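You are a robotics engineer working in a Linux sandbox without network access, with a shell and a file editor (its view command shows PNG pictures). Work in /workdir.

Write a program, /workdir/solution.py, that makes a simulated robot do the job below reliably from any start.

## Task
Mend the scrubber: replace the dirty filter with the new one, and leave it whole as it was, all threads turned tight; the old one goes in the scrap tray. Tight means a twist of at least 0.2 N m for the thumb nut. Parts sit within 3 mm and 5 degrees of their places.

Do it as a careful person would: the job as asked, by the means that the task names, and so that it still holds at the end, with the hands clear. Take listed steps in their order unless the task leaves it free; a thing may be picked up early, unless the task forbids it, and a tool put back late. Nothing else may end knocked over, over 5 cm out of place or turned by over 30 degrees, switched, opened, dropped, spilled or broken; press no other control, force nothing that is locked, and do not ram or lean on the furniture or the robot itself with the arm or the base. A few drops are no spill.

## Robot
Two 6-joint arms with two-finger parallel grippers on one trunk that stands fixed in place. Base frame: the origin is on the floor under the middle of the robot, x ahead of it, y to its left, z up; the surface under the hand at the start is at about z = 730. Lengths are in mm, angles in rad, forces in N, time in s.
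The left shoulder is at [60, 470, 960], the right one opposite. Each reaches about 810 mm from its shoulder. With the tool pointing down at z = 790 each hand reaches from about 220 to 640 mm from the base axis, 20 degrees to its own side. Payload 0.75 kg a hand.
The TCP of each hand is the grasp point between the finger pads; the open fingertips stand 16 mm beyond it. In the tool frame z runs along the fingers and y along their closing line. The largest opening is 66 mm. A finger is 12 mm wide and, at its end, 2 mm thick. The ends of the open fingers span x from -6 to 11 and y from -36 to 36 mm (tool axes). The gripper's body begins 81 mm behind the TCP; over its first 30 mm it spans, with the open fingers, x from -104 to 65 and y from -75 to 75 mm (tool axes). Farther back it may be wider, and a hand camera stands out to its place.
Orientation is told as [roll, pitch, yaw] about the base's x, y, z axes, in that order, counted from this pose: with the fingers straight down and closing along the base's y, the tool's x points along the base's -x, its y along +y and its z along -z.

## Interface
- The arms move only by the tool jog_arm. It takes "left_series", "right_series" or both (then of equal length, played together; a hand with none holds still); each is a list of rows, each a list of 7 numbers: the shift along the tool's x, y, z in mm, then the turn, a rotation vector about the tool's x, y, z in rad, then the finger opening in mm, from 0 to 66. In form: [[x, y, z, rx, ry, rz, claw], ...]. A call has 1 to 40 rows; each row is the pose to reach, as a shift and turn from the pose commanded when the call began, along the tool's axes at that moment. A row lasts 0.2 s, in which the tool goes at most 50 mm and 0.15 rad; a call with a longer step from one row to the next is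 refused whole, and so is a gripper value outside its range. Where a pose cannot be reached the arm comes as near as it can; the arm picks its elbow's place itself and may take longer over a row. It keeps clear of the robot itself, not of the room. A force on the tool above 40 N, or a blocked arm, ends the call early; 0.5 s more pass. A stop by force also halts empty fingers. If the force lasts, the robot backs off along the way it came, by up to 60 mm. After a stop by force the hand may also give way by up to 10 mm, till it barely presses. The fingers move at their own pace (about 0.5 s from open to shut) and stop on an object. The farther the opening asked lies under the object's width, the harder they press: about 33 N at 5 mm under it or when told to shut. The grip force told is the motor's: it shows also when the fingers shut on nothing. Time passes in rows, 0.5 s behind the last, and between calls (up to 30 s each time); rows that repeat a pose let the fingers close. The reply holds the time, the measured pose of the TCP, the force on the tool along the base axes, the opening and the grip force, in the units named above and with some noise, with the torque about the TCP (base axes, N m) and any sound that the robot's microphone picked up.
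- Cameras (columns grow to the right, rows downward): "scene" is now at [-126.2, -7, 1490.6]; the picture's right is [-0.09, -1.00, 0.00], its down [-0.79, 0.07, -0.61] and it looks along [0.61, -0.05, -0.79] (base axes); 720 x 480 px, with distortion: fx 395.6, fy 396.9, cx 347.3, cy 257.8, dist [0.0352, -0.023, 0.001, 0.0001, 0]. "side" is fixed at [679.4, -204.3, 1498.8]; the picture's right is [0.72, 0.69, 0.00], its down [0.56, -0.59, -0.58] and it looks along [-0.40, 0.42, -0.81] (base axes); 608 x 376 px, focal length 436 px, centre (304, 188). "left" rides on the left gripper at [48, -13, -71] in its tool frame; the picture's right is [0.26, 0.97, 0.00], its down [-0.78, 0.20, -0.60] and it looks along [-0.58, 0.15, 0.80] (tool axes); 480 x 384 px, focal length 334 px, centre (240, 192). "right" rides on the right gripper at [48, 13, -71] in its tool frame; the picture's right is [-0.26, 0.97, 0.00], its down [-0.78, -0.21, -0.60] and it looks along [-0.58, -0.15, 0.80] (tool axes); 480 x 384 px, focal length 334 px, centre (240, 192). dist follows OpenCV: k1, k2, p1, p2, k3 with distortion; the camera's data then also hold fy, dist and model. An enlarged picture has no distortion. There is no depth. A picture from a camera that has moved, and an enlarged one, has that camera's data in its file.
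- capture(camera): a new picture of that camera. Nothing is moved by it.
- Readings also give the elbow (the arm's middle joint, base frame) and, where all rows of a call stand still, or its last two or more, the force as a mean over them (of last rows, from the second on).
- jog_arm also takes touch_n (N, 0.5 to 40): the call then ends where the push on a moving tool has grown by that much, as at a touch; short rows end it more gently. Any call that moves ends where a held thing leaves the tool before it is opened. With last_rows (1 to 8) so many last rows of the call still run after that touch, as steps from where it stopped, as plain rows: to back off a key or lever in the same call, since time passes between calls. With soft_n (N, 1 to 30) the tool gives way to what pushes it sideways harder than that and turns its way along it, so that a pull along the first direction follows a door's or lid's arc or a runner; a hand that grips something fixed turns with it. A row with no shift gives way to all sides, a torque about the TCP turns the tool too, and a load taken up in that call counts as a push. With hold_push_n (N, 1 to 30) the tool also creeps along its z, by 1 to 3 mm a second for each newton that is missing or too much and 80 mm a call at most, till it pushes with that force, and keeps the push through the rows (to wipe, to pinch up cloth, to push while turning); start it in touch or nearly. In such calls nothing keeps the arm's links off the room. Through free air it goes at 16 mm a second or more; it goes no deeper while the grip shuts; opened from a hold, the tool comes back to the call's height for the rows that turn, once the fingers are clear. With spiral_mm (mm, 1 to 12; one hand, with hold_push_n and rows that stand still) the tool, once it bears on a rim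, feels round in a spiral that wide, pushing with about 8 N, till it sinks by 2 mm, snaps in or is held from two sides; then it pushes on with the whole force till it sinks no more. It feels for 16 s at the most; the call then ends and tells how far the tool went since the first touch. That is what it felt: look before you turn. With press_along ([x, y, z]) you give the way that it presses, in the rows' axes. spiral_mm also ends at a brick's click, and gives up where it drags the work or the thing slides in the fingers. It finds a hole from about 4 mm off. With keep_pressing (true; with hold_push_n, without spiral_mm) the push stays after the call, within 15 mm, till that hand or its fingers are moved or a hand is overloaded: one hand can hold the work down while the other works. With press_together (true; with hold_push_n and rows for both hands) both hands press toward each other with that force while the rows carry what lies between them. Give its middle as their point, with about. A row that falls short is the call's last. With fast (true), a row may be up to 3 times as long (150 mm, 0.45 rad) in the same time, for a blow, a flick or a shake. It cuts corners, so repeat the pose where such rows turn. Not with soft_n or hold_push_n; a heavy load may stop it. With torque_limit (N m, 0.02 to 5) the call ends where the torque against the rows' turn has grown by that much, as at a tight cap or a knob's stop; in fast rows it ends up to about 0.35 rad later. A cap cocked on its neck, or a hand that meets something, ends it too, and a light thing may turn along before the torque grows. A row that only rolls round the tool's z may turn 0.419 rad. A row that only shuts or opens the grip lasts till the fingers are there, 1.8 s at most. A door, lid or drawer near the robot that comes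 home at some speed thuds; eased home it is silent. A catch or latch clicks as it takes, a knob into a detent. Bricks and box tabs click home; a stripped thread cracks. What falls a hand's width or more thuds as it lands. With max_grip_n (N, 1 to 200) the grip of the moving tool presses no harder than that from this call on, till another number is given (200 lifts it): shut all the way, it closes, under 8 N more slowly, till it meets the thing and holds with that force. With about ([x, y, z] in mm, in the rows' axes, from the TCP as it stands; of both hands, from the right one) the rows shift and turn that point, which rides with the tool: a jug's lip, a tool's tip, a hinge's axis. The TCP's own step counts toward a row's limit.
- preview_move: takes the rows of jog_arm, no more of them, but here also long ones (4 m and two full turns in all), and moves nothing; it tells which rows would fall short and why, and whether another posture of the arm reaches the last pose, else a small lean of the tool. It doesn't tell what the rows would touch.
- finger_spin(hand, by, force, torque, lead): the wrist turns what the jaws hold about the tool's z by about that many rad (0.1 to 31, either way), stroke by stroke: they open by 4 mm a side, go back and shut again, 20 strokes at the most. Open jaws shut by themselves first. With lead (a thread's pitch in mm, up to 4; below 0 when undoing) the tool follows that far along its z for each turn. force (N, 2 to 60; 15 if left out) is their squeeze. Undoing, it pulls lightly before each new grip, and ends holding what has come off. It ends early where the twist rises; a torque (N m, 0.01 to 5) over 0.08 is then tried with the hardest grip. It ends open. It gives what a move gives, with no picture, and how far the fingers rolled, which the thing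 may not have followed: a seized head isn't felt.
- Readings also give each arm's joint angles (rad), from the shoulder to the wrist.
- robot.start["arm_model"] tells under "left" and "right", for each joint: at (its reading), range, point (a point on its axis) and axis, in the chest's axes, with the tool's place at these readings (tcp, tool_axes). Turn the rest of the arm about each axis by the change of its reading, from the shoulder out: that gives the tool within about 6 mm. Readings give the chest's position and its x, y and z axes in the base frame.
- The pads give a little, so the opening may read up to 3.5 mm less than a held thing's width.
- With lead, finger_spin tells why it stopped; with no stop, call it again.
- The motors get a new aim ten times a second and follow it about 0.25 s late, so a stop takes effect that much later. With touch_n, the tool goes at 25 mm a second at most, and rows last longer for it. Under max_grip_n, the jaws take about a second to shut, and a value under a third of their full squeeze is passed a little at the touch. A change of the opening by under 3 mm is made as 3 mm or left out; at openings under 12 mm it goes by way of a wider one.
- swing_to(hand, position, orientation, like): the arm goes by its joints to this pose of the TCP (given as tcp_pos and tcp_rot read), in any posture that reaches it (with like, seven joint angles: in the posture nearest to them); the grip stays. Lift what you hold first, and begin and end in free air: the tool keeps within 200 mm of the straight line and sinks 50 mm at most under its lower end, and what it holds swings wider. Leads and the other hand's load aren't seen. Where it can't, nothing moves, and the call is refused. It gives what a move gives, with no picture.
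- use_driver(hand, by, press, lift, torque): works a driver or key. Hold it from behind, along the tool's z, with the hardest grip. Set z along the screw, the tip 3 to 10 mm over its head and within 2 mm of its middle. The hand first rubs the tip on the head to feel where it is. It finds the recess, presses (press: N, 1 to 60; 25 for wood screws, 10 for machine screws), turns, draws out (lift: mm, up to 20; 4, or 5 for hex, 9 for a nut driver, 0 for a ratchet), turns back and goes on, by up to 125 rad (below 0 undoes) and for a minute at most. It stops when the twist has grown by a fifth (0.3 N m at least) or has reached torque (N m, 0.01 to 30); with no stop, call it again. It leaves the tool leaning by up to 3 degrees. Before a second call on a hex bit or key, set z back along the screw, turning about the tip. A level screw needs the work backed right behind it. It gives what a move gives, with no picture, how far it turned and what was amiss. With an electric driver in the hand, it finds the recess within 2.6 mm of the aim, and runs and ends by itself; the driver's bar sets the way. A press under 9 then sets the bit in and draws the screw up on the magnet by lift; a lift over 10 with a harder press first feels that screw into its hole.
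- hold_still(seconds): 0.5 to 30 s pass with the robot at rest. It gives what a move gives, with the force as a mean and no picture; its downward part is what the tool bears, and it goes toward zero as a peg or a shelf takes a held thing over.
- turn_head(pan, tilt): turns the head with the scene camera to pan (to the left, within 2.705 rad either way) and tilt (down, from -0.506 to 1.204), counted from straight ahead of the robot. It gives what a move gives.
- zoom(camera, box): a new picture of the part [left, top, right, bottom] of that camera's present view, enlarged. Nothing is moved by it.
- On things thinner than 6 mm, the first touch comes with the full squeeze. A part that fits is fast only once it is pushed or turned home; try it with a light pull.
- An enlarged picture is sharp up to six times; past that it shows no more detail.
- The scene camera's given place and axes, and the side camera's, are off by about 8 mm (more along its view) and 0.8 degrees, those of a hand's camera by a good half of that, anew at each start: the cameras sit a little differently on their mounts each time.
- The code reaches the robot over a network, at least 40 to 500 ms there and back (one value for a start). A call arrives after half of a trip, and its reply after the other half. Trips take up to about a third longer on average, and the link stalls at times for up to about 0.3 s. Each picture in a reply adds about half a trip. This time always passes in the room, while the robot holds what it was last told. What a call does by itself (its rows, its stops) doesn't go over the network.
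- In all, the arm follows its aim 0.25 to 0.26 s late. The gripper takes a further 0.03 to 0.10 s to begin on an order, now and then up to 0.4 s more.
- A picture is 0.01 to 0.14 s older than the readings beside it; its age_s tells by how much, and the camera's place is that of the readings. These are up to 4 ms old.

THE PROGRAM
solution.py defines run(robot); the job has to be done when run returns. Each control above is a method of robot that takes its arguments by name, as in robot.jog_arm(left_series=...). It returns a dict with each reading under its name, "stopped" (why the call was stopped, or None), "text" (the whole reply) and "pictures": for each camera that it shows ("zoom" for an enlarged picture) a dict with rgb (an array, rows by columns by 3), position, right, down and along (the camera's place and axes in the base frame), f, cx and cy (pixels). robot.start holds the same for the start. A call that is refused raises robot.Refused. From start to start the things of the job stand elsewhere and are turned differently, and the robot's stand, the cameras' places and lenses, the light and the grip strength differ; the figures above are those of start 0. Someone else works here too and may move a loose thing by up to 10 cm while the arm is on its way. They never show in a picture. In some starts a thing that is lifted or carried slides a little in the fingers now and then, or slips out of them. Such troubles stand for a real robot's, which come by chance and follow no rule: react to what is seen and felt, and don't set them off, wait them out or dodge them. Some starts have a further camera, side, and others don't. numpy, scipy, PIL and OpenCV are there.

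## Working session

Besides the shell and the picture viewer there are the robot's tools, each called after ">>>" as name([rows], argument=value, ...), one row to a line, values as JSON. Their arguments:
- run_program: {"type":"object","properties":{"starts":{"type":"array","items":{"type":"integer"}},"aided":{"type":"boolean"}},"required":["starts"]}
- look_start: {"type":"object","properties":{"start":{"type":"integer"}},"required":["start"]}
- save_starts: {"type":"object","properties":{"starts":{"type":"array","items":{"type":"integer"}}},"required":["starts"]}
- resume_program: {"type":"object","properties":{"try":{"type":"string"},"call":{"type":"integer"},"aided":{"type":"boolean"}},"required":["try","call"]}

Start 0 reads:
time: 0.0
left_tcp_pos: [337.5, 247.2, 1097.3]
left_tcp_rot: [0.007, 0.007, -0.002]
left_wrist_force: [-0.1, 0.5, 0.2]
left_moment: [0.0, 0.06, 0.03]
left_finger_gap: 66.0
left_grasp_force: 0.2
left_joint angles: [0.677, 0.002, 0.0, 1.443, -0.002, 1.705, 0.674]
left_elbow: [107.0, 432.0, 1260.1]
right_tcp_pos: [347.3, -66.3, 965.2]
right_tcp_rot: [-0.011, 0.009, 0.002]
right_wrist_force: [0.3, 0.1, 0.1]
right_moment: [-0.03, -0.01, 0.01]
right_finger_gap: 66.0
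right_grasp_force: 0.1
right_joint angles: [0.951, 0.515, 0.0, 1.147, 0.002, 1.496, 0.949]
right_elbow: [176.0, -307.9, 1191.9]
chest position: [0.0, 0.0, 960.0]
chest axes: [[1.0, 0.0, 0.0], [0.0, 1.0, 0.0], [0.0, 0.0, 1.0]]
head pan, tilt: [-0.086, 0.915]
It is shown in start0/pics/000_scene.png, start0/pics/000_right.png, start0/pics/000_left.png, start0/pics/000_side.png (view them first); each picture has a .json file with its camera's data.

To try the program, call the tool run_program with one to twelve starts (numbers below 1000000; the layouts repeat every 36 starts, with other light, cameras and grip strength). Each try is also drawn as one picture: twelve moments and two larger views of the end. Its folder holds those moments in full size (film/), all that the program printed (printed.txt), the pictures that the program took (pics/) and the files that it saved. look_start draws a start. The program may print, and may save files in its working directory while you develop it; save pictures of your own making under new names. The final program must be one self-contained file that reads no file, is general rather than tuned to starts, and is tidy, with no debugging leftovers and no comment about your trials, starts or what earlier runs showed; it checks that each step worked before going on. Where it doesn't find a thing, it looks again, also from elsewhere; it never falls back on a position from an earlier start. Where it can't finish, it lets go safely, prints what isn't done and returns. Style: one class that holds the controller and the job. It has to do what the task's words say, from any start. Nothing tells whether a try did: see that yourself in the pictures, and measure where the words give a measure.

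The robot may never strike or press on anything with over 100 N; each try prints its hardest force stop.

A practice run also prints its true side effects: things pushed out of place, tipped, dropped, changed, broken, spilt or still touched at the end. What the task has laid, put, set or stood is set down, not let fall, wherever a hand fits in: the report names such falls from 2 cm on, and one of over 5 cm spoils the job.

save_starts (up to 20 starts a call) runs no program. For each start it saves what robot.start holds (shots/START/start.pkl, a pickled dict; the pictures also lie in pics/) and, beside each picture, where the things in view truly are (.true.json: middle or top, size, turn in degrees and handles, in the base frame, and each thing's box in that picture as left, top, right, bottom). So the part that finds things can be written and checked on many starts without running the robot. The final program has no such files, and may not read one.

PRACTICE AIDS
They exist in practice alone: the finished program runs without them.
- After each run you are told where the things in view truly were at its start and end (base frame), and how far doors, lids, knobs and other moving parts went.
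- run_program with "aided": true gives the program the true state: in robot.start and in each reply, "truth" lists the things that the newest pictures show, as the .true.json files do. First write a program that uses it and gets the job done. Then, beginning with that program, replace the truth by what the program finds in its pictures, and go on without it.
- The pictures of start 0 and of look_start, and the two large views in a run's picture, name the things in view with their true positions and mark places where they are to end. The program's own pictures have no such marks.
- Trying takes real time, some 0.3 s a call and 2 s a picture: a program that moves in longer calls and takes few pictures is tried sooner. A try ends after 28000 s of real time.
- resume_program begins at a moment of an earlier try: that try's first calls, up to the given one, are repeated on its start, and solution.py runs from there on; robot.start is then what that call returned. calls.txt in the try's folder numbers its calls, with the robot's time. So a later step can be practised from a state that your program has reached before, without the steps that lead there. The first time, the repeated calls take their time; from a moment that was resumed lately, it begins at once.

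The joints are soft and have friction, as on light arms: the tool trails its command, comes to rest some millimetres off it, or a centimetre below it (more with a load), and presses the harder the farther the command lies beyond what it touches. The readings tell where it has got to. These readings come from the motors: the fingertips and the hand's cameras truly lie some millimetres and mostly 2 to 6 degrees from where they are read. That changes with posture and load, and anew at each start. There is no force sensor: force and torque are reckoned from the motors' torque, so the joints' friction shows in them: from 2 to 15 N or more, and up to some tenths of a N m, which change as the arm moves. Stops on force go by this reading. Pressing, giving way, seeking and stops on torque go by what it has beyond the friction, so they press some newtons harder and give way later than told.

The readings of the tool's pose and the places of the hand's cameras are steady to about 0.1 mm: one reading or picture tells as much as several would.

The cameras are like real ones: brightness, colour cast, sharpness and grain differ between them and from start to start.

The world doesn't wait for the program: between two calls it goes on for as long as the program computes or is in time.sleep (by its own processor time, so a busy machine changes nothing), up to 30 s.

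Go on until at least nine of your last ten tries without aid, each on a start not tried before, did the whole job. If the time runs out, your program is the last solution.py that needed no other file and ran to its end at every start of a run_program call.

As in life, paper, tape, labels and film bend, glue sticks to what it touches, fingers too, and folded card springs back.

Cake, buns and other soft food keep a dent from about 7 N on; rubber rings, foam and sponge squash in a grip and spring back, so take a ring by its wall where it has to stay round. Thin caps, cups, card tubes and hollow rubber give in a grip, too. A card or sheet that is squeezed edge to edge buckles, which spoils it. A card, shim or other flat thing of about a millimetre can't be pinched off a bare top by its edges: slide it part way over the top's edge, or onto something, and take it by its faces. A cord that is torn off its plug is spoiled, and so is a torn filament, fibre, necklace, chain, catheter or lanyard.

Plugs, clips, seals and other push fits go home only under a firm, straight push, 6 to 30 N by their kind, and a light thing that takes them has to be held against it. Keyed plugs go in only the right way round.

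```bash
cd /workdir; ls -laR . | head -60; cat start0/pics/*.json; nproc; free -g; python3 -c "import cv2, numpy, scipy; print(cv2.__version__, numpy.__version__, scipy.__version__)"
```

```text
.:
total 16
drwxr-xr-x  4 agent agent 4096 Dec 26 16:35 .
drwxr-xr-x 22 root  root  4096 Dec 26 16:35 ..
drwxr-xr-x  2 agent agent 4096 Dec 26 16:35 pics
drwxr-xr-x  3 agent agent 4096 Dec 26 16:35 start0

./pics:
total 8
drwxr-xr-x 2 agent agent 4096 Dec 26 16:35 .
drwxr-xr-x 4 agent agent 4096 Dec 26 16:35 ..

./start0:
total 12
drwxr-xr-x 3 agent agent 4096 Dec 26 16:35 .
drwxr-xr-x 4 agent agent 4096 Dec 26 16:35 ..
drwxr-xr-x 2 agent agent 4096 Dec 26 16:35 pics

./start0/pics:
total 1520
drwxr-xr-x 2 agent agent   4096 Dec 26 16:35 .
drwxr-xr-x 3 agent agent   4096 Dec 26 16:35 ..
-rw-r--r-- 1 agent agent    191 Jan  1  1970 000_left.json
-rw-r--r-- 1 agent agent 279588 Jan  1  1970 000_left.png
-rw-r--r-- 1 agent agent    197 Jan  1  1970 000_right.json
-rw-r--r-- 1 agent agent 315175 Jan  1  1970 000_right.png
-rw-r--r-- 1 agent agent    272 Jan  1  1970 000_scene.json
-rw-r--r-- 1 agent agent 531545 Jan  1  1970 000_scene.png
-rw-r--r-- 1 agent agent    195 Jan  1  1970 000_side.json
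-rw-r--r-- 1 agent agent 400319 Jan  1  1970 000_side.png
{"position": [290.4, 234.5, 1169.1], "right": [-0.2537, 0.9673, 0.009], "down": [0.78, 0.1991, 0.5932], "along": [0.572, 0.1575, -0.805], "f": 333.8, "cx": 240.0, "cy": 192.0, "age_s": 0.082}{"position": [299.7, -53.9, 1036.0], "right": [0.2545, 0.967, -0.0129], "down": [0.7809, -0.1976, 0.5926], "along": [0.5704, -0.1609, -0.8055], "f": 333.8, "cx": 240.0, "cy": 192.0, "age_s": 0.072}{"position": [-126.2, -7.0, 1490.6], "right": [-0.0858, -0.9963, 0.0], "down": [-0.7898, 0.068, -0.6096], "along": [0.6073, -0.0523, -0.7927], "f": 395.6, "cx": 347.3, "cy": 257.8, "fy": 396.9, "dist": [0.0352, -0.023, 0.001, 0.0001, 0], "model": "radial", "age_s": 0.062}{"position": [679.4, -204.3, 1498.8], "right": [0.724, 0.6898, 0.0], "down": [0.5609, -0.5887, -0.5821], "along": [-0.4015, 0.4214, -0.8131], "f": 436.0, "cx": 304.0, "cy": 188.0, "age_s": 0.066}2
               total        used        free      shared  buff/cache   available
Mem:               3           0           3           0           0           3
Swap:              0           0           0
4.12.0 2.3.5 1.16.1
```

View /workdir/start0/pics/000_scene.png

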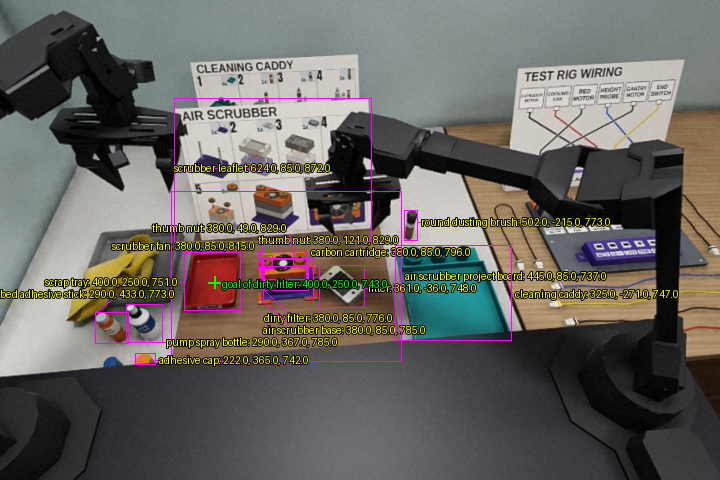

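View /workdir/start0/pics/000_right.png

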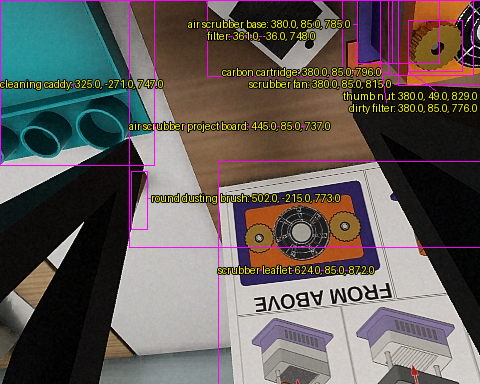

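View /workdir/start0/pics/000_left.png

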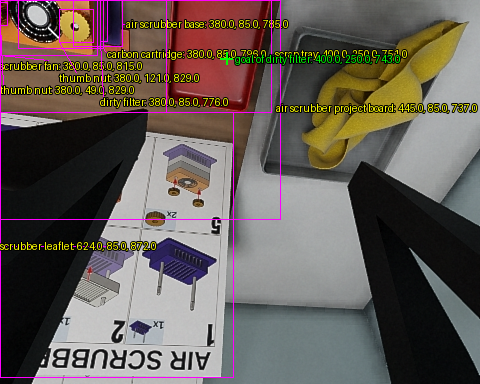

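View /workdir/start0/pics/000_side.png

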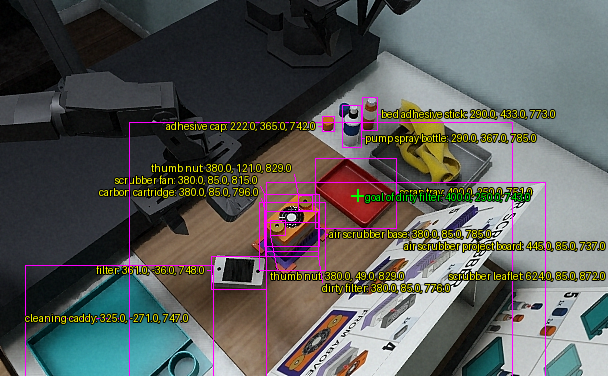

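>>> save_starts(starts=[0,1,2,3,4,5,6,7,8,9,10,11,12,13,14,15,16,17,18,19])

```text
shots/0: start.pkl, pics/000_scene.true.json, pics/000_right.true.json, pics/000_left.true.json, pics/000_side.true.json
shots/1: start.pkl, pics/000_scene.true.json, pics/000_right.true.json, pics/000_left.true.json, pics/000_side.true.json
shots/2: start.pkl, pics/000_scene.true.json, pics/000_right.true.json, pics/000_left.true.json, pics/000_side.true.json
shots/3: start.pkl, pics/000_scene.true.json, pics/000_right.true.json, pics/000_left.true.json, pics/000_side.true.json
shots/4: start.pkl, pics/000_scene.true.json, pics/000_right.true.json, pics/000_left.true.json, pics/000_side.true.json
shots/5: start.pkl, pics/000_scene.true.json, pics/000_right.true.json, pics/000_left.true.json, pics/000_side.true.json
shots/6: start.pkl, pics/000_scene.true.json, pics/000_right.true.json, pics/000_left.true.json, pics/000_side.true.json
shots/7: start.pkl, pics/000_scene.true.json, pics/000_right.true.json, pics/000_left.true.json, pics/000_side.true.json
shots/8: start.pkl, pics/000_scene.true.json, pics/000_right.true.json, pics/000_left.true.json, pics/000_side.true.json
shots/9: start.pkl, pics/000_scene.true.json, pics/000_right.true.json, pics/000_left.true.json, pics/000_side.true.json
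shots/10: start.pkl, pics/000_scene.true.json, pics/000_right.true.json, pics/000_left.true.json, pics/000_side.true.json
shots/11: start.pkl, pics/000_scene.true.json, pics/000_right.true.json, pics/000_left.true.json, pics/000_side.true.json
shots/12: start.pkl, pics/000_scene.true.json, pics/000_right.true.json, pics/000_left.true.json, pics/000_side.true.json
shots/13: start.pkl, pics/000_scene.true.json, pics/000_right.true.json, pics/000_left.true.json, pics/000_side.true.json
shots/14: start.pkl, pics/000_scene.true.json, pics/000_right.true.json, pics/000_left.true.json, pics/000_side.true.json
shots/15: start.pkl, pics/000_scene.true.json, pics/000_right.true.json, pics/000_left.true.json, pics/000_side.true.json
shots/16: start.pkl, pics/000_scene.true.json, pics/000_right.true.json, pics/000_left.true.json, pics/000_side.true.json
shots/17: start.pkl, pics/000_scene.true.json, pics/000_right.true.json, pics/000_left.true.json, pics/000_side.true.json
shots/18: start.pkl, pics/000_scene.true.json, pics/000_right.true.json, pics/000_left.true.json, pics/000_side.true.json
shots/19: start.pkl, pics/000_scene.true.json, pics/000_right.true.json, pics/000_left.true.json, pics/000_side.true.json
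```

>>> save_starts(starts=[20,21,22,23,24,25,26,27,28,29,30,31,32,33,34,35])

```text
shots/20: start.pkl, pics/000_scene.true.json, pics/000_right.true.json, pics/000_left.true.json, pics/000_side.true.json
shots/21: start.pkl, pics/000_scene.true.json, pics/000_right.true.json, pics/000_left.true.json, pics/000_side.true.json
shots/22: start.pkl, pics/000_scene.true.json, pics/000_right.true.json, pics/000_left.true.json, pics/000_side.true.json
shots/23: start.pkl, pics/000_scene.true.json, pics/000_right.true.json, pics/000_left.true.json, pics/000_side.true.json
shots/24: start.pkl, pics/000_scene.true.json, pics/000_right.true.json, pics/000_left.true.json, pics/000_side.true.json
shots/25: start.pkl, pics/000_scene.true.json, pics/000_right.true.json, pics/000_left.true.json, pics/000_side.true.json
shots/26: start.pkl, pics/000_scene.true.json, pics/000_right.true.json, pics/000_left.true.json, pics/000_side.true.json
shots/27: start.pkl, pics/000_scene.true.json, pics/000_right.true.json, pics/000_left.true.json, pics/000_side.true.json
shots/28: start.pkl, pics/000_scene.true.json, pics/000_right.true.json, pics/000_left.true.json, pics/000_side.true.json
shots/29: start.pkl, pics/000_scene.true.json, pics/000_right.true.json, pics/000_left.true.json, pics/000_side.true.json
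shots/30: start.pkl, pics/000_scene.true.json, pics/000_right.true.json, pics/000_left.true.json, pics/000_side.true.json
shots/31: start.pkl, pics/000_scene.true.json, pics/000_right.true.json, pics/000_left.true.json, pics/000_side.true.json
shots/32: start.pkl, pics/000_scene.true.json, pics/000_right.true.json, pics/000_left.true.json, pics/000_side.true.json
shots/33: start.pkl, pics/000_scene.true.json, pics/000_right.true.json, pics/000_left.true.json, pics/000_side.true.json
shots/34: start.pkl, pics/000_scene.true.json, pics/000_right.true.json, pics/000_left.true.json, pics/000_side.true.json
shots/35: start.pkl, pics/000_scene.true.json, pics/000_right.true.json, pics/000_left.true.json, pics/000_side.true.json
```

```bash
cd /workdir; ls -R shots/0; cat shots/0/pics/000_scene.true.json; python3 -c "
import pickle
s=pickle.load(open('shots/0/start.pkl','rb'))
for k,v in s.items():
    if k=='pictures':
        for c,p in v.items(): print(c,{a:(b if a!='rgb' else b.shape) for a,b in p.items()})
    else: print(k,':',v)
"
```

```text
shots/0:
pics
start.pkl

shots/0/pics:
000_left.json
000_left.png
000_left.true.json
000_right.json
000_right.png
000_right.true.json
000_scene.json
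000_scene.png
000_scene.true.json
000_side.json
000_side.png
000_side.true.json
{"time_s": 0.0, "things": [{"name": "filter", "centre": [361.0, -36.0, 748.0], "size": [92.0, 54.0, 18.0], "yaw": -140.0, "tilt": 0, "foot_top_z": [739.0, 757.0], "box": [319, 265, 364, 307]}, {"name": "carbon cartridge", "centre": [380.0, 85.0, 796.0], "size": [92.0, 54.0, 22.0], "yaw": -90.0, "tilt": 0, "foot_top_z": [785.0, 807.0], "box": [262, 259, 307, 285]}, {"name": "scrubber fan", "centre": [380.0, 85.0, 815.0], "size": [92.0, 54.0, 16.0], "yaw": -90.0, "tilt": 0, "foot_top_z": [807.0, 823.0], "box": [261, 251, 306, 279]}, {"name": "thumb nut", "centre": [380.0, 121.0, 829.0], "size": [26.0, 26.0, 13.0], "yaw": -90.0, "tilt": 0, "foot_top_z": [823.0, 836.0], "box": [258, 255, 272, 268]}, {"name": "thumb nut", "centre": [380.0, 49.0, 829.0], "size": [26.0, 26.0, 13.0], "yaw": -90.0, "tilt": 0, "foot_top_z": [823.0, 836.0], "box": [293, 253, 306, 265]}, {"name": "dirty filter", "centre": [380.0, 85.0, 776.0], "size": [92.0, 54.0, 18.0], "yaw": -90.0, "tilt": 0, "foot_top_z": [767.0, 785.0], "box": [264, 266, 308, 290]}, {"name": "scrap", "top": [400.0, 250.0, 743.0], "size": [99.0, 134.0], "yaw": -90.0}, {"name": "air scrubber base", "centre": [380.0, 85.0, 785.0], "size": [112.0, 76.0, 92.0], "yaw": -90.0, "tilt": 0, "foot_top_z": [739.0, 831.0], "box": [263, 258, 313, 301]}, {"name": "air scrubber project board", "centre": [445.0, 85.0, 737.0], "size": [464.0, 570.0, 15.0], "yaw": -90.0, "tilt": 0, "foot_top_z": [730.0, 745.0], "box": [171, 191, 401, 361]}, {"name": "round dusting brush", "centre": [502.0, -215.0, 773.0], "size": [26.0, 26.0, 86.0], "yaw": -90.0, "tilt": 0, "foot_top_z": [730.0, 816.0], "box": [404, 210, 417, 240]}, {"name": "cleaning caddy", "centre": [325.0, -271.0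, 747.0], "size": [196.0, 250.0, 34.0], "yaw": -90.0, "tilt": 0, "foot_top_z": [730.0, 764.0], "box": [395, 245, 511, 340]}, {"name": "scrubber leaflet", "centre": [624.0, 85.0, 872.0], "size": [420.0, 193.0, 265.0], "yaw": -90.0, "tilt": 0, "foot_top_z": [739.0, 1004.0], "box": [174, 98, 371, 241]}, {"name": "pump spray bottle", "centre": [290.0, 367.0, 785.0], "size": [36.0, 36.0, 110.0], "yaw": -90.0, "tilt": 0, "foot_top_z": [730.0, 840.0], "box": [126, 304, 162, 342]}, {"name": "scrap tray", "centre": [400.0, 250.0, 751.0], "size": [105.0, 140.0, 24.0], "yaw": -90.0, "tilt": 0, "foot_top_z": [739.0, 763.0], "box": [184, 252, 240, 310]}, {"name": "bed adhesive stick", "centre": [290.0, 433.0, 773.0], "size": [28.0, 28.0, 86.0], "yaw": -90.0, "tilt": 0, "foot_top_z": [730.0, 816.0], "box": [95, 312, 128, 343]}, {"name": "adhesive cap", "centre": [222.0, 365.0, 742.0], "size": [29.0, 29.0, 24.0], "yaw": -90.0, "tilt": 0, "foot_top_z": [730.0, 754.0], "box": [135, 353, 155, 364]}]}stopped : None
text : time: 0.0
left_tcp_pos: [337.5, 247.2, 1097.3]
left_tcp_rot: [0.007, 0.007, -0.002]
left_wrist_force: [-0.1, 0.5, 0.2]
left_moment: [0.0, 0.06, 0.03]
left_finger_gap: 66.0
left_grasp_force: 0.2
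left_joint angles: [0.677, 0.002, 0.0, 1.443, -0.002, 1.705, 0.674]
left_elbow: [107.0, 432.0, 1260.1]
right_tcp_pos: [347.3, -66.3, 965.2]
right_tcp_rot: [-0.011, 0.009, 0.002]
right_wrist_force: [0.3, 0.1, 0.1]
right_moment: [-0.03, -0.01, 0.01]
right_finger_gap: 66.0
right_grasp_force: 0.1
right_joint angles: [0.951, 0.515, 0.0, 1.147, 0.002, 1.496, 0.949]
right_elbow: [176.0, -307.9, 1191.9]
chest position: [0.0, 0.0, 960.0]
chest axes: [[1.0, 0.0, 0.0], [0.0, 1.0, 0.0], [0.0, 0.0, 1.0]]
head pan, tilt: [-0.086, 0.915]
time : 0.0
left_tcp_pos : [337.5, 247.2, 1097.3]
left_tcp_rot : [0.007, 0.007, -0.002]
left_wrist_force : [-0.1, 0.5, 0.2]
left_moment : [0.0, 0.06, 0.03]
left_finger_gap : 66.0
left_grasp_force : 0.2
left_joint angles : [0.677, 0.002, 0.0, 1.443, -0.002, 1.705, 0.674]
left_elbow : [107.0, 432.0, 1260.1]
right_tcp_pos : [347.3, -66.3, 965.2]
right_tcp_rot : [-0.011, 0.009, 0.002]
right_wrist_force : [0.3, 0.1, 0.1]
right_moment : [-0.03, -0.01, 0.01]
right_finger_gap : 66.0
right_grasp_force : 0.1
right_joint angles : [0.951, 0.515, 0.0, 1.147, 0.002, 1.496, 0.949]
right_elbow : [176.0, -307.9, 1191.9]
chest position : [0.0, 0.0, 960.0]
chest axes : [[1.0, 0.0, 0.0], [0.0, 1.0, 0.0], [0.0, 0.0, 1.0]]
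head pan, tilt : [-0.086, 0.915]
scene {'position': array([-126.2,   -7. , 1490.6]), 'right': array([-0.0858, -0.9963,  0.    ]), 'down': array([-0.7898,  0.068 , -0.6096]), 'along': array([ 0.6073, -0.0523, -0.7927]), 'f': 395.6, 'cx': 347.3, 'cy': 257.8, 'fy': 396.9, 'dist': array([ 0.0352, -0.023 ,  0.001 ,  0.0001,  0.    ]), 'model': 'radial', 'age_s': 0.062, 'rgb': (480, 720, 3)}
right {'position': array([ 299.7,  -53.9, 1036. ]), 'right': array([ 0.2545,  0.967 , -0.0129]), 'down': array([ 0.7809, -0.1976,  0.5926]), 'along': array([ 0.5704, -0.1609, -0.8055]), 'f': 333.8, 'cx': 240.0, 'cy': 192.0, 'age_s': 0.072, 'rgb': (384, 480, 3)}
left {'position': array([ 290.4,  234.5, 1169.1]), 'right': array([-0.2537,  0.9673,  0.009 ]), 'down': array([0.78  , 0.1991, 0.5932]), 'along': array([ 0.572 ,  0.1575, -0.805 ]), 'f': 333.8, 'cx': 240.0, 'cy': 192.0, 'age_s': 0.082, 'rgb': (384, 480, 3)}
side {'position': array([ 679.4, -204.3, 1498.8]), 'right': array([0.724 , 0.6898, 0.    ]), 'down': array([ 0.5609, -0.5887, -0.5821]), 'along': array([-0.4015,  0.4214, -0.8131]), 'f': 436.0, 'cx': 304.0, 'cy': 188.0, 'age_s': 0.066, 'rgb': (376, 608, 3)}
arm_model : {'left': {'at': [0.67719, 0.00262, 0.0, 1.44356, -0.0014, 1.70588, 0.6737], 'range': [[-3.05433, 3.05433], [-1.81514, 1.22173], [0.0, 0.0], [0.03491, 3.10669], [-3.05433, 3.05433], [-1.8326, 2.19911], [-3.05433, 3.05433]], 'point': [[60.0, 470.0, -48.1], [60.0, 470.0, 0.0], [60.0, 470.0, 0.0], [107.0, 432.2, 299.8], [261.7, 307.9, 324.7], [339.0, 245.7, 337.1], [338.3, 246.5, 232.4]], 'axis': [[0.0, 0.0, -1.0], [0.6265, 0.7794, 0.0], [0.0, 0.0, 0.0], [0.6265, 0.7794, 0.0], [-0.7733, 0.6217, -0.1243], [0.6264, 0.7795, 0.0014], [0.0073, -0.0077, 0.9999]], 'slides': [False, False, False, False, False, False, False], 'tcp':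 [337.6, 247.2, 137.4], 'tool_axes': [[-1.0, 0.0024, 0.0066], [0.0025, 1.0, 0.0077], [-0.0065, 0.0077, -0.9999]]}, 'right': {'at': [0.95155, 0.51435, 0.0, 1.14616, 0.00087, 1.4954, 0.94963], 'range': [[-3.05433, 3.05433], [-1.81514, 1.22173], [0.0, 0.0], [0.03491, 3.10669], [-3.05433, 3.05433], [-1.8326, 2.19911], [-3.05433, 3.05433]], 'point': [[60.0, -470.0, -48.0], [60.0, -470.0, 0.0], [60.0, -470.0, 0.0], [175.8, -307.6, 231.9], [291.4, -145.4, 213.9], [349.2, -64.3, 205.0], [348.2, -65.5, 100.2]], 'axis': [[0.0, 0.0, 1.0], [-0.8143, 0.5804, 0.0], [0.0, 0.0, 0.0], [-0.8143, 0.5804, 0.0], [0.5781, 0.811, -0.0897], [-0.8143, 0.5805, 0.0009], [-0.0091, -0.0113, -0.9999]], 'slides': [False, False, False, False, False, False, False], 'tcp': [347.4, -66.5, 5.2], 'tool_axes': [[-1.0, -0.001, 0.0084], [-0.0011, 0.9999, -0.0113], [-0.0083, -0.0113, -0.9999]]}}
```

```bash
cd /workdir; python3 -c "
import pickle,json,glob
for i in range(36):
    s=pickle.load(open(f'shots/{i}/start.pkl','rb'))
    T={}
    for f in glob.glob(f'shots/{i}/pics/*.true.json'):
        for t in json.load(open(f))['things']:
            T.setdefault(t['name'],t)
    def g(n): 
        t=T.get(n); 
        return None if t is None else (t['centre'],t['yaw'])
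    print(i,list(s['pictures'].keys())[3:], 'base',g('air scrubber base'),'filt',g('filter'),'tray',g('scrap tray'),'board',g('air scrubber project board'),'leaf',g('scrubber leaflet'), s['left_tcp_pos'], s['right_tcp_pos'], s['chest position'])
"
python3 -c "
import cv2,numpy as np
for k in range(3):
    ims=[cv2.imread(f'/workdir/shots/{i}/pics/000_scene.png') for i in range(k*12,k*12+12)]
    ims=[cv2.resize(i,(600,400)) for i in ims]
    cv2.imwrite(f'/tmp/m{k}.png',np.vstack([np.hstack(ims[r*3:r*3+3]) for r in range(4)]))
"
```

```text
0 ['side'] base ([380.0, 85.0, 785.0], -90.0) filt ([361.0, -36.0, 748.0], -140.0) tray ([400.0, 250.0, 751.0], -90.0) board ([445.0, 85.0, 737.0], -90.0) leaf ([624.0, 85.0, 872.0], -90.0) [337.5, 247.2, 1097.3] [347.3, -66.3, 965.2] [0.0, 0.0, 960.0]
1 ['side'] base ([430.0, 135.0, 785.0], -90.0) filt ([461.0, -3.0, 748.0], 141.0) tray ([450.0, 300.0, 751.0], -90.0) board ([495.0, 135.0, 737.0], -90.0) leaf None [348.9, 315.6, 1051.0] [353.2, -17.1, 964.6] [0.2, 0.0, 959.8]
2 ['side'] base ([380.0, 85.0, 785.0], -90.0) filt ([316.0, -25.0, 748.0], -160.0) tray ([400.0, 250.0, 751.0], -90.0) board ([445.0, 85.0, 737.0], -90.0) leaf ([624.0, 85.0, 872.0], -90.0) [327.1, 261.4, 1081.8] [346.6, -73.0, 1014.8] [-0.1, 0.2, 960.1]
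3 ['side'] base ([430.0, 35.0, 785.0], -90.0) filt ([490.0, -89.0, 748.0], 74.0) tray ([450.0, 200.0, 751.0], -90.0) board ([495.0, 35.0, 737.0], -90.0) leaf None [312.1, 167.6, 1079.0] [269.0, -107.7, 1075.5] [0.1, 0.1, 959.7]
4 ['side'] base ([430.0, 35.0, 785.0], -90.0) filt ([334.0, -81.0, 748.0], -158.0) tray ([450.0, 200.0, 751.0], -90.0) board ([495.0, 35.0, 737.0], -90.0) leaf None [351.1, 228.1, 1032.9] [335.4, -113.0, 1031.7] [0.0, 0.0, 960.1]
5 ['side'] base ([430.0, 35.0, 785.0], -90.0) filt ([348.0, -98.0, 748.0], 135.0) tray ([450.0, 200.0, 751.0], -90.0) board ([495.0, 35.0, 737.0], -90.0) leaf None [371.0, 192.7, 1032.4] [332.7, -120.7, 1017.9] [0.0, -0.2, 960.1]
6 ['side'] base ([430.0, 35.0, 785.0], -90.0) filt ([337.0, -69.0, 748.0], 106.0) tray ([450.0, 200.0, 751.0], -90.0) board ([495.0, 35.0, 737.0], -90.0) leaf None [311.1, 170.1, 1052.7] [346.0, -73.9, 1000.7] [0.2, 0.1, 960.1]
7 ['side'] base ([430.0, 35.0, 785.0], -90.0) filt ([530.0, -10.0, 748.0], 97.0) tray ([450.0, 200.0, 751.0], -90.0) board ([495.0, 35.0, 737.0], -90.0) leaf None [365.2, 204.3, 1036.2] [330.0, -128.9, 1036.4] [-0.1, 0.0, 960.0]
8 ['side'] base ([380.0, 35.0, 785.0], -90.0) filt ([471.0, -112.0, 748.0], 108.0) tray ([400.0, 200.0, 751.0], -90.0) board ([445.0, 35.0, 737.0], -90.0) leaf ([624.0, 35.0, 872.0], -90.0) [262.3, 124.7, 1084.2] [334.0, -117.4, 1027.5] [-0.2, -0.0, 960.1]
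9 ['side'] base ([480.0, 85.0, 785.0], -90.0) filt ([429.0, -98.0, 748.0], -95.0) tray ([500.0, 250.0, 751.0], -90.0) board ([545.0, 85.0, 737.0], -90.0) leaf None [301.9, 186.3, 1080.0] [349.1, -61.1, 1025.2] [0.0, -0.2, 960.1]
10 ['side'] base ([430.0, 35.0, 785.0], -90.0) filt ([491.0, -92.0, 748.0], -132.0) tray ([450.0, 200.0, 751.0], -90.0) board ([495.0, 35.0, 737.0], -90.0) leaf None [310.4, 170.6, 1090.1] [341.2, -94.6, 1037.9] [0.0, -0.2, 960.0]
11 ['side'] base ([430.0, 85.0, 785.0], -90.0) filt ([380.0, -63.0, 748.0], -105.0) tray ([450.0, 250.0, 751.0], -90.0) board ([495.0, 85.0, 737.0], -90.0) leaf None [336.9, 248.9, 1091.8] [345.4, -77.4, 1038.4] [0.1, -0.0, 960.0]
12 ['side'] base ([430.0, 35.0, 785.0], -90.0) filt ([327.0, -21.0, 748.0], -80.0) tray ([450.0, 200.0, 751.0], -90.0) board ([495.0, 35.0, 737.0], -90.0) leaf None [384.2, 266.5, 1068.4] [338.3, -104.2, 993.7] [-0.2, -0.1, 960.0]
13 ['side'] base ([430.0, 85.0, 785.0], -90.0) filt ([372.0, -93.0, 748.0], 30.0) tray ([450.0, 250.0, 751.0], -90.0) board ([495.0, 85.0, 737.0], -90.0) leaf None [378.2, 316.2, 1036.1] [349.8, -53.6, 989.0] [0.1, 0.2, 960.0]
14 ['side'] base ([430.0, 35.0, 785.0], -90.0) filt ([392.0, -82.0, 748.0], 4.0) tray ([450.0, 200.0, 751.0], -90.0) board ([495.0, 35.0, 737.0], -90.0) leaf None [267.0, 114.2, 1076.8] [331.0, -125.9, 1029.5] [-0.1, 0.0, 960.1]
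15 ['side'] base ([430.0, 35.0, 785.0], -90.0) filt ([381.0, -143.0, 748.0], -178.0) tray ([450.0, 200.0, 751.0], -90.0) board ([495.0, 35.0, 737.0], -90.0) leaf ([674.0, 35.0, 872.0], -90.0) [327.1, 136.4, 1054.5] [389.5, -151.3, 965.7] [-0.0, -0.1, 959.9]
16 ['side'] base ([480.0, 85.0, 785.0], -90.0) filt ([417.0, -63.0, 748.0], 132.0) tray ([500.0, 250.0, 751.0], -90.0) board ([545.0, 85.0, 737.0], -90.0) leaf None [306.8, 177.9, 1076.0] [340.8, -95.3, 1039.5] [0.1, -0.0, 959.9]
17 ['side'] base ([430.0, 85.0, 785.0], -90.0) filt ([493.0, -94.0, 748.0], -71.0) tray ([450.0, 250.0, 751.0], -90.0) board None leaf None [398.3, 299.4, 998.5] [344.7, -79.0, 1027.3] [-0.2, -0.0, 959.9]
18 ['side'] base ([380.0, 35.0, 785.0], -90.0) filt ([453.0, -93.0, 748.0], -17.0) tray ([400.0, 200.0, 751.0], -90.0) board ([445.0, 35.0, 737.0], -90.0) leaf ([624.0, 35.0, 872.0], -90.0) [323.1, 146.4, 1064.5] [398.4, -126.0, 966.1] [0.2, -0.2, 960.0]
19 ['side'] base ([430.0, 35.0, 785.0], -90.0) filt ([482.0, -151.0, 748.0], 82.0) tray ([450.0, 200.0, 751.0], -90.0) board ([495.0, 35.0, 737.0], -90.0) leaf None [379.3, 175.4, 966.7] [343.8, -83.7, 1006.8] [-0.0, 0.1, 959.9]
20 ['side'] base ([430.0, 35.0, 785.0], -90.0) filt ([338.0, -129.0, 748.0], -15.0) tray ([450.0, 200.0, 751.0], -90.0) board ([495.0, 35.0, 737.0], -90.0) leaf None [412.4, 217.8, 992.1] [275.8, -89.2, 1075.7] [0.1, 0.0, 960.2]
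21 ['side'] base ([430.0, 35.0, 785.0], -90.0) filt ([357.0, -87.0, 748.0], 55.0) tray ([450.0, 200.0, 751.0], -90.0) board ([495.0, 35.0, 737.0], -90.0) leaf ([674.0, 35.0, 872.0], -90.0) [267.3, 113.5, 1069.1] [343.3, -85.5, 966.2] [0.0, 0.0, 959.9]
22 ['side'] base ([430.0, 35.0, 785.0], -90.0) filt ([330.0, -149.0, 748.0], -87.0) tray ([450.0, 200.0, 751.0], -90.0) board ([495.0, 35.0, 737.0], -90.0) leaf None [411.8, 238.8, 1010.3] [340.2, -96.7, 996.7] [0.0, 0.0, 959.9]
23 ['side'] base ([380.0, 85.0, 785.0], -90.0) filt ([348.0, -37.0, 748.0], -50.0) tray ([400.0, 250.0, 751.0], -90.0) board ([445.0, 85.0, 737.0], -90.0) leaf None [373.7, 310.0, 995.5] [286.5, -43.2, 1048.7] [-0.0, -0.1, 959.9]
24 ['side'] base ([430.0, 85.0, 785.0], -90.0) filt ([358.0, -60.0, 748.0], 27.0) tray ([450.0, 250.0, 751.0], -90.0) board ([495.0, 85.0, 737.0], -90.0) leaf None [338.3, 245.6, 1073.5] [347.8, -63.6, 988.2] [0.1, -0.1, 960.0]
25 ['side'] base ([430.0, 35.0, 785.0], -90.0) filt ([386.0, -133.0, 748.0], -14.0) tray ([450.0, 200.0, 751.0], -90.0) board ([495.0, 35.0, 737.0], -90.0) leaf None [320.4, 150.4, 1057.3] [271.0, -102.3, 1061.9] [-0.1, -0.1, 960.1]
26 ['side'] base ([430.0, 35.0, 785.0], -90.0) filt ([462.0, -134.0, 748.0], -111.0) tray ([450.0, 200.0, 751.0], -90.0) board ([495.0, 35.0, 737.0], -90.0) leaf None [313.9, 165.3, 1054.0] [278.4, -81.2, 1086.1] [0.0, -0.0, 959.9]
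27 ['side'] base ([430.0, 35.0, 785.0], -90.0) filt ([361.0, -173.0, 748.0], -10.0) tray ([434.0, 164.0, 751.0], 93.0) board ([495.0, 35.0, 737.0], -90.0) leaf None [318.4, 155.0, 1024.0] [380.0, -174.5, 987.7] [0.2, 0.1, 960.0]
28 ['side'] base ([480.0, 85.0, 785.0], -90.0) filt ([506.0, -44.0, 748.0], 81.0) tray ([500.0, 250.0, 751.0], -90.0) board ([545.0, 85.0, 737.0], -90.0) leaf None [346.6, 234.9, 1081.5] [281.7, -69.0, 1064.4] [-0.1, -0.3, 959.9]
29 ['side'] base ([430.0, 35.0, 785.0], -90.0) filt ([409.0, -79.0, 748.0], -21.0) tray ([450.0, 200.0, 751.0], -90.0) board ([495.0, 35.0, 737.0], -90.0) leaf None [310.5, 171.8, 1056.5] [339.1, -101.6, 1044.8] [-0.1, 0.0, 960.0]
30 ['side'] base ([480.0, 135.0, 785.0], -90.0) filt ([380.0, -12.0, 748.0], -79.0) tray ([500.0, 300.0, 751.0], -90.0) board ([545.0, 135.0, 737.0], -90.0) leaf None [391.1, 295.0, 999.8] [352.8, -17.5, 964.2] [0.1, 0.1, 959.9]
31 ['side'] base ([380.0, 85.0, 785.0], -90.0) filt ([428.0, -104.0, 748.0], -41.0) tray ([400.0, 250.0, 751.0], -90.0) board ([445.0, 85.0, 737.0], -90.0) leaf ([624.0, 85.0, 872.0], -90.0) [352.6, 224.7, 1026.2] [347.1, -68.9, 1031.9] [0.0, -0.1, 960.0]
32 ['side'] base ([430.0, 35.0, 785.0], -90.0) filt ([337.0, -10.0, 748.0], -110.0) tray ([450.0, 200.0, 751.0], -90.0) board ([495.0, 35.0, 737.0], -90.0) leaf None [365.8, 203.0, 1007.2] [397.2, -130.5, 966.1] [-0.1, 0.0, 960.0]
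33 ['side'] base ([430.0, 35.0, 785.0], -90.0) filt ([326.0, -27.0, 748.0], -36.0) tray ([450.0, 200.0, 751.0], -90.0) board ([495.0, 35.0, 737.0], -90.0) leaf None [343.5, 238.5, 1033.2] [327.8, -133.0, 995.9] [0.0, -0.1, 960.0]
34 ['side'] base ([430.0, 35.0, 785.0], -90.0) filt ([437.0, -159.0, 748.0], 80.0) tray ([450.0, 200.0, 751.0], -90.0) board ([495.0, 35.0, 737.0], -90.0) leaf None [321.1, 150.3, 1008.6] [278.5, -81.2, 1063.4] [-0.1, 0.0, 959.9]
35 ['side'] base ([430.0, 35.0, 785.0], -90.0) filt ([327.0, -145.0, 748.0], -135.0) tray ([450.0, 200.0, 751.0], -90.0) board ([495.0, 35.0, 737.0], -90.0) leaf ([674.0, 35.0, 872.0], -90.0) [323.0, 145.1, 1053.7] [343.8, -83.5, 965.5] [-0.1, -0.1, 960.1]
```

View /tmp/m0.png

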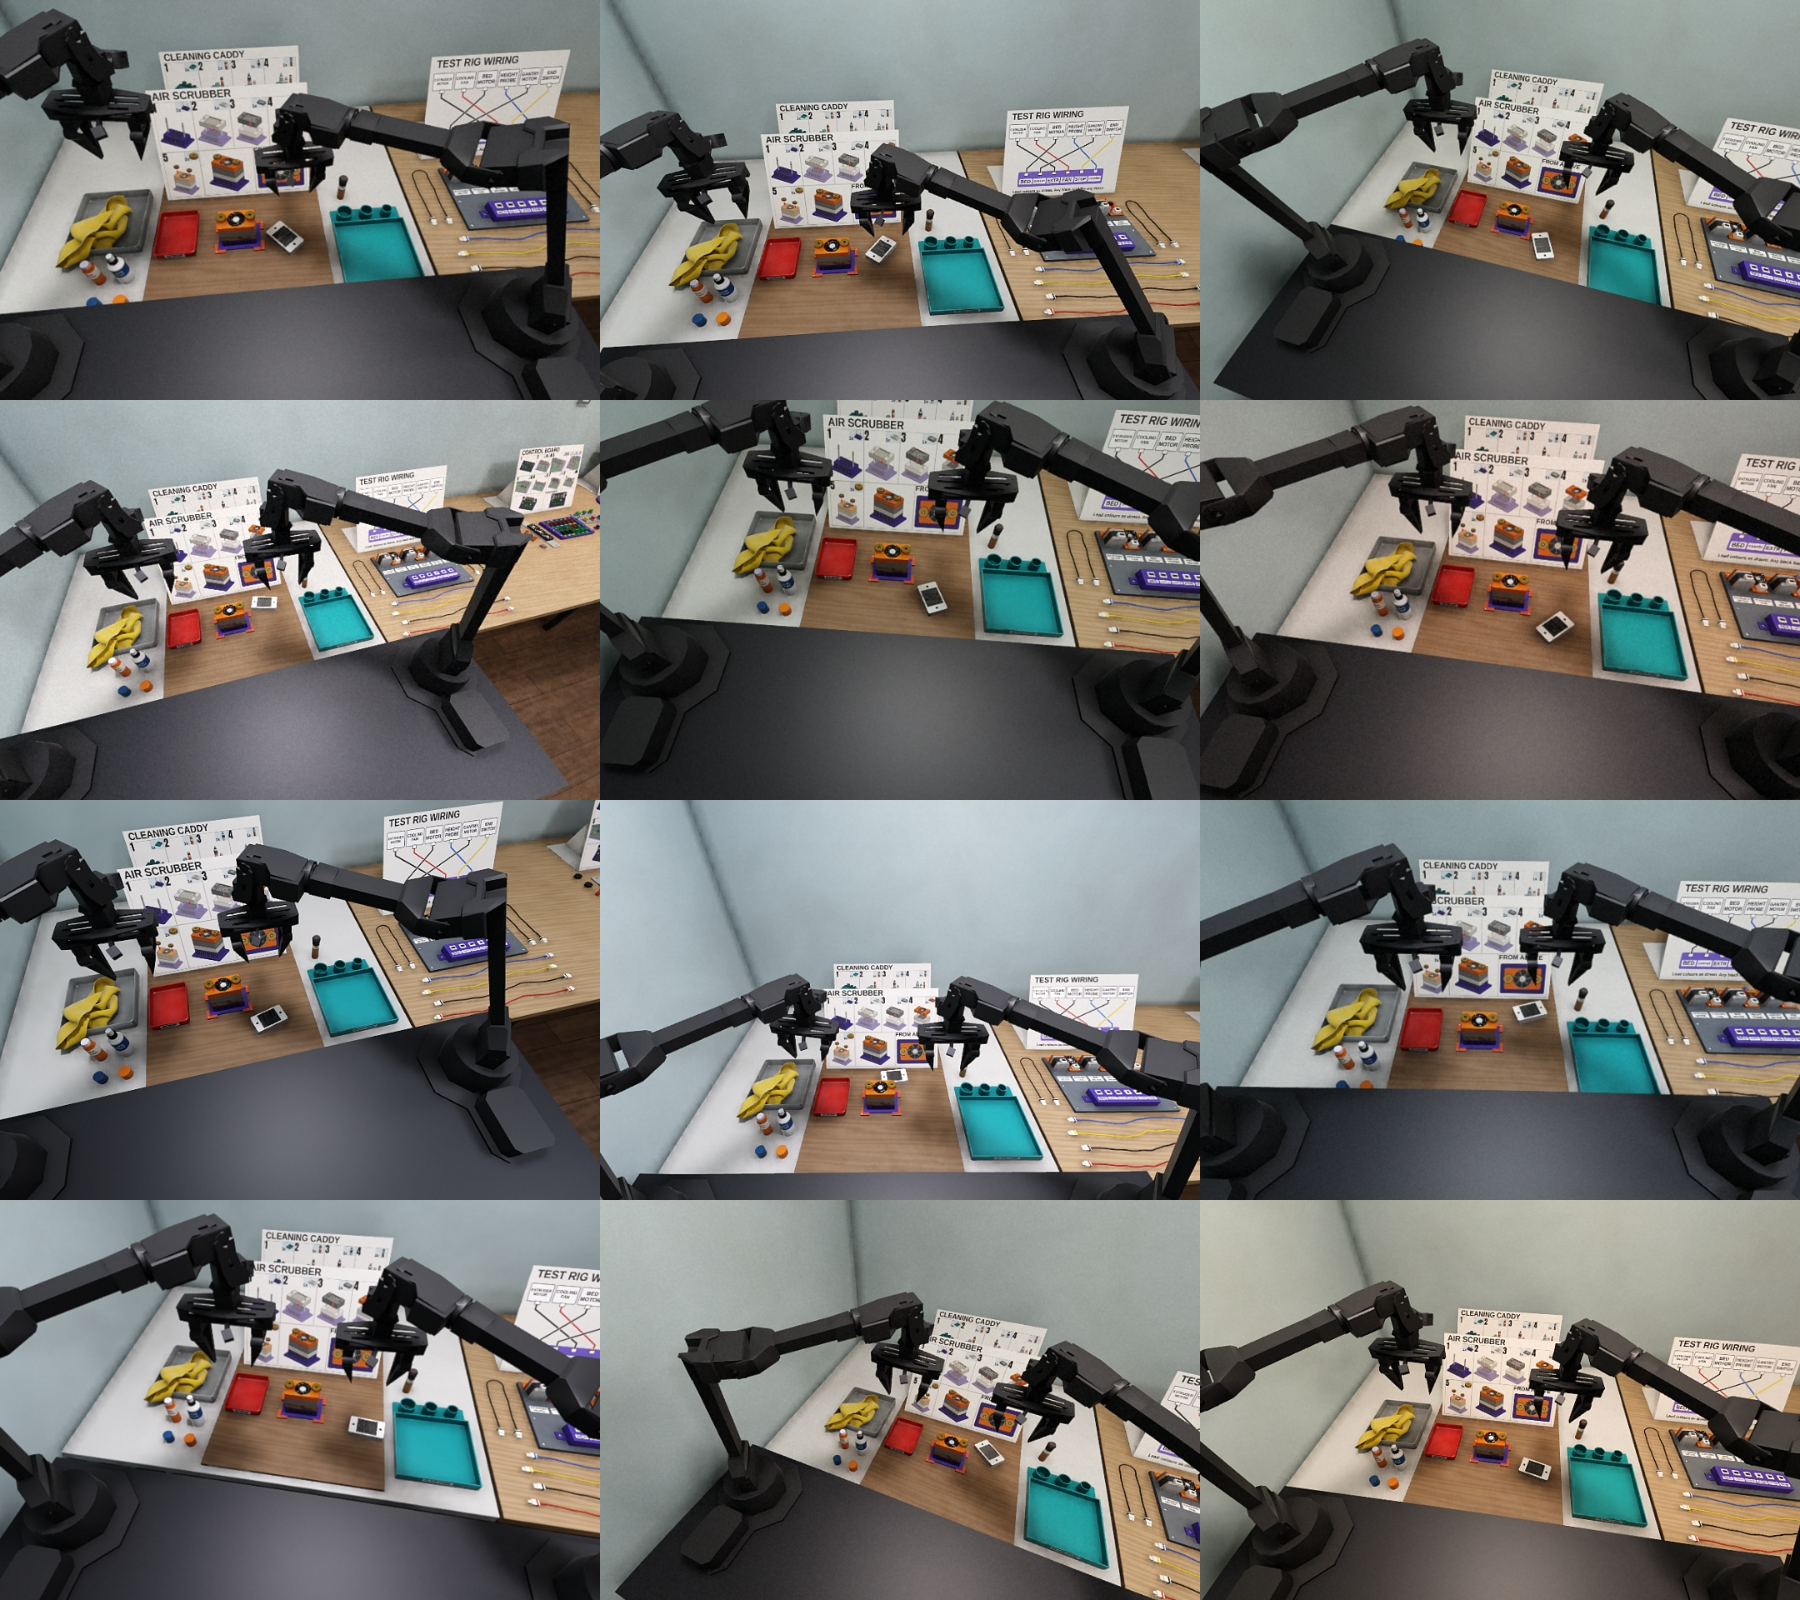

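```bash
cd /workdir; cat > solution.py <<'EOF'
import numpy as np
def run(robot):
    r = robot.jog_arm(right_series=[[0,-25*i,-10*i,0,0,0,66] for i in range(1,9)])
    print(r['text']); print(r.keys(), r['pictures'].keys())
    r = robot.zoom(camera='scene', box=[170,90,380,245]); print(r['text']); print({k:v for k,v in r['pictures']['zoom'].items() if k!='rgb'}, r['pictures']['zoom']['rgb'].shape)
    r = robot.zoom(camera='scene', box=[170,100,280,175])
    r = robot.zoom(camera='scene', box=[270,100,380,175])
    r = robot.zoom(camera='scene', box=[170,170,280,245])
    r = robot.zoom(camera='scene', box=[270,170,380,245])
    r = robot.zoom(camera='scene', box=[250,235,370,315])
    r = robot.zoom(camera='side', box=[205,185,335,295])
    r = robot.capture(camera='left'); print(r['text']); print(r.keys())
    r = robot.zoom(camera='left', box=[0,0,120,96]); print({k:v for k,v in r['pictures']['zoom'].items() if k!='rgb'}, r['pictures']['zoom']['rgb'].shape)
    r = robot.zoom(camera='left', box=[0,0,480,384]); print({k:v for k,v in r['pictures']['zoom'].items() if k!='rgb'}, r['pictures']['zoom']['rgb'].shape)
    print(robot.preview_move(right_series=[[0,200,200,0,0,1.57,66]]))
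    print(robot.hold_still(seconds=0.5))
    print(dir(robot))
EOF
```

```text
(no output)
```

>>> run_program(starts=[0], aided=true)

```text
start 0: the program ran to its end; ended at 12 s after 13 calls; force stops 0; side effects: none; picture: runs/003_start0/film.png
truly, at the start (base frame, mm): filter middle [361.0, -36.0, 748.0], turned -140.0 degrees; carbon cartridge middle [380.0, 85.0, 796.0], turned -90.0 degrees; scrubber fan middle [380.0, 85.0, 815.0], turned -90.0 degrees; thumb nut middle [380.0, 121.0, 829.0], turned -90.0 degrees; thumb nut middle [380.0, 49.0, 829.0], turned -90.0 degrees; dirty filter middle [380.0, 85.0, 776.0], turned -90.0 degrees; scrap top [400.0, 250.0, 743.0], turned -90.0 degrees; air scrubber base middle [380.0, 85.0, 785.0], turned -90.0 degrees; air scrubber project board middle [445.0, 85.0, 737.0], turned -90.0 degrees; round dusting brush middle [502.0, -215.0, 773.0], turned -90.0 degrees; cleaning caddy middle [325.0, -271.0, 747.0], turned -90.0 degrees; scrubber leaflet middle [624.0, 85.0, 872.0], turned -90.0 degrees; pump spray bottle middle [290.0, 367.0, 785.0], turned -90.0 degrees; scrap tray middle [400.0, 250.0, 751.0], turned -90.0 degrees; bed adhesive stick middle [290.0, 433.0, 773.0], turned -90.0 degrees; adhesive cap middle [222.0, 365.0, 742.0], turned -90.0 degrees
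truly, at the end (base frame, mm): filter middle [361.0, -36.0, 748.0], turned -140.0 degrees; carbon cartridge middle [380.0, 85.0, 796.0], turned -90.0 degrees; scrubber fan middle [380.0, 85.0, 815.0], turned -90.0 degrees; thumb nut middle [380.0, 121.0, 829.0], turned -90.0 degrees; thumb nut middle [380.0, 49.0, 829.0], turned -90.0 degrees; dirty filter middle [380.0, 85.0, 776.0], turned -90.0 degrees; scrap top [400.0, 250.0, 743.0], turned -90.0 degrees; cleaning caddy middle [325.0, -271.0, 747.0], turned -90.0 degrees; round dusting brush middle [502.0, -215.0, 773.0], turned -90.0 degrees; pump spray bottle middle [290.0, 367.0, 785.0], turned -90.0 degrees; scrap tray middle [400.0, 250.0, 751.0], turned -90.0 degrees; motor lead plug middle [388.0, -457.0, 735.0], turned -90.0 degrees; bed adhesive stick middle [290.0, 433.0, 773.0], turned -90.0 degrees; air scrubber base middle [380.0, 85.0, 785.0], turned -90.0 degrees; adhesive cap middle [222.0, 365.0, 742.0], turned -90.0 degrees; motor lead plug middle [388.0, -501.0, 735.0], turned -90.0 degrees
22.0], 'yaw': -90.0, 'tilt': 0, 'foot_top_z': [785.0, 807.0]}, {'name': 'scrubber fan', 'centre': [380.0, 85.0, 815.0], 'size': [92.0, 54.0, 16.0], 'yaw': -90.0, 'tilt': 0, 'foot_top_z': [807.0, 823.0]}, {'name': 'thumb nut', 'centre': [380.0, 121.0, 829.0], 'size': [26.0, 26.0, 13.0], 'yaw': -90.0, 'tilt': 0, 'foot_top_z': [823.0, 836.0]}, {'name': 'thumb nut', 'centre': [380.0, 49.0, 829.0], 'size': [26.0, 26.0, 13.0], 'yaw': -90.0, 'tilt': 0, 'foot_top_z': [823.0, 836.0]}, {'name': 'dirty filter', 'centre': [380.0, 85.0, 776.0], 'size': [92.0, 54.0, 18.0], 'yaw': -90.0, 'tilt': 0, 'foot_top_z': [767.0, 785.0]}, {'name': 'scrap', 'top': [400.0, 250.0, 743.0], 'size': [99.0, 134.0], 'yaw': -90.0}, {'name':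 'cleaning caddy', 'centre': [325.0, -271.0, 747.0], 'size': [196.0, 250.0, 34.0], 'yaw': -90.0, 'tilt': 0, 'foot_top_z': [730.0, 764.0]}, {'name': 'round dusting brush', 'centre': [502.0, -215.0, 773.0], 'size': [26.0, 26.0, 86.0], 'yaw': -90.0, 'tilt': 0, 'foot_top_z': [730.0, 816.0]}, {'name': 'pump spray bottle', 'centre': [290.0, 367.0, 785.0], 'size': [36.0, 36.0, 110.0], 'yaw': -90.0, 'tilt': 0, 'foot_top_z': [730.0, 840.0]}, {'name': 'scrap tray', 'centre': [400.0, 250.0, 751.0], 'size': [105.0, 140.0, 24.0], 'yaw': -90.0, 'tilt': 0, 'foot_top_z': [739.0, 763.0]}, {'name': 'motor lead plug', 'centre': [388.0, -457.0, 735.0], 'size': [14.0, 10.0, 29.0], 'yaw': -90.0, 'tilt': 90, 'foot_top_z': [730.0, 740.0]}, {'name': 'bed adhesive stick', 'centre': [290.0, 433.0, 773.0], 'size': [28.0, 28.0, 86.0], 'yaw': -90.0, 'tilt': 0, 'foot_top_z': [730.0, 816.0]}, {'name': 'air scrubber base', 'centre': [380.0, 85.0, 785.0], 'size': [112.0, 76.0, 92.0], 'yaw': -90.0, 'tilt': 0, 'foot_top_z': [739.0, 831.0]}, {'name': 'adhesive cap', 'centre': [222.0, 365.0, 742.0], 'size': [29.0, 29.0, 24.0], 'yaw': -90.0, 'tilt': 0, 'foot_top_z': [730.0, 754.0]}, {'name': 'motor lead plug', 'centre': [388.0, -501.0, 735.0], 'size': [14.0, 10.0, 29.0], 'yaw': -90.0, 'tilt': 90, 'foot_top_z': [730.0, 740.0]}], 'pictures': {}}
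['Refused', '__class__', '__delattr__', '__dict__', '__dir__', '__doc__', '__eq__', '__firstlineno__', '__format__', '__ge__', '__getattr__', '__getattribute__', '__getstate__', '__gt__', '__hash__', '__init__', '__init_subclass__', '__le__', '__lt__', '__module__', '__ne__', '__new__', '__reduce__', '__reduce_ex__', '__repr__', '__setattr__', '__sizeof__', '__static_attributes__', '__str__', '__subclasshook__', '__weakref__', '_answer', '_n', 'start']
```

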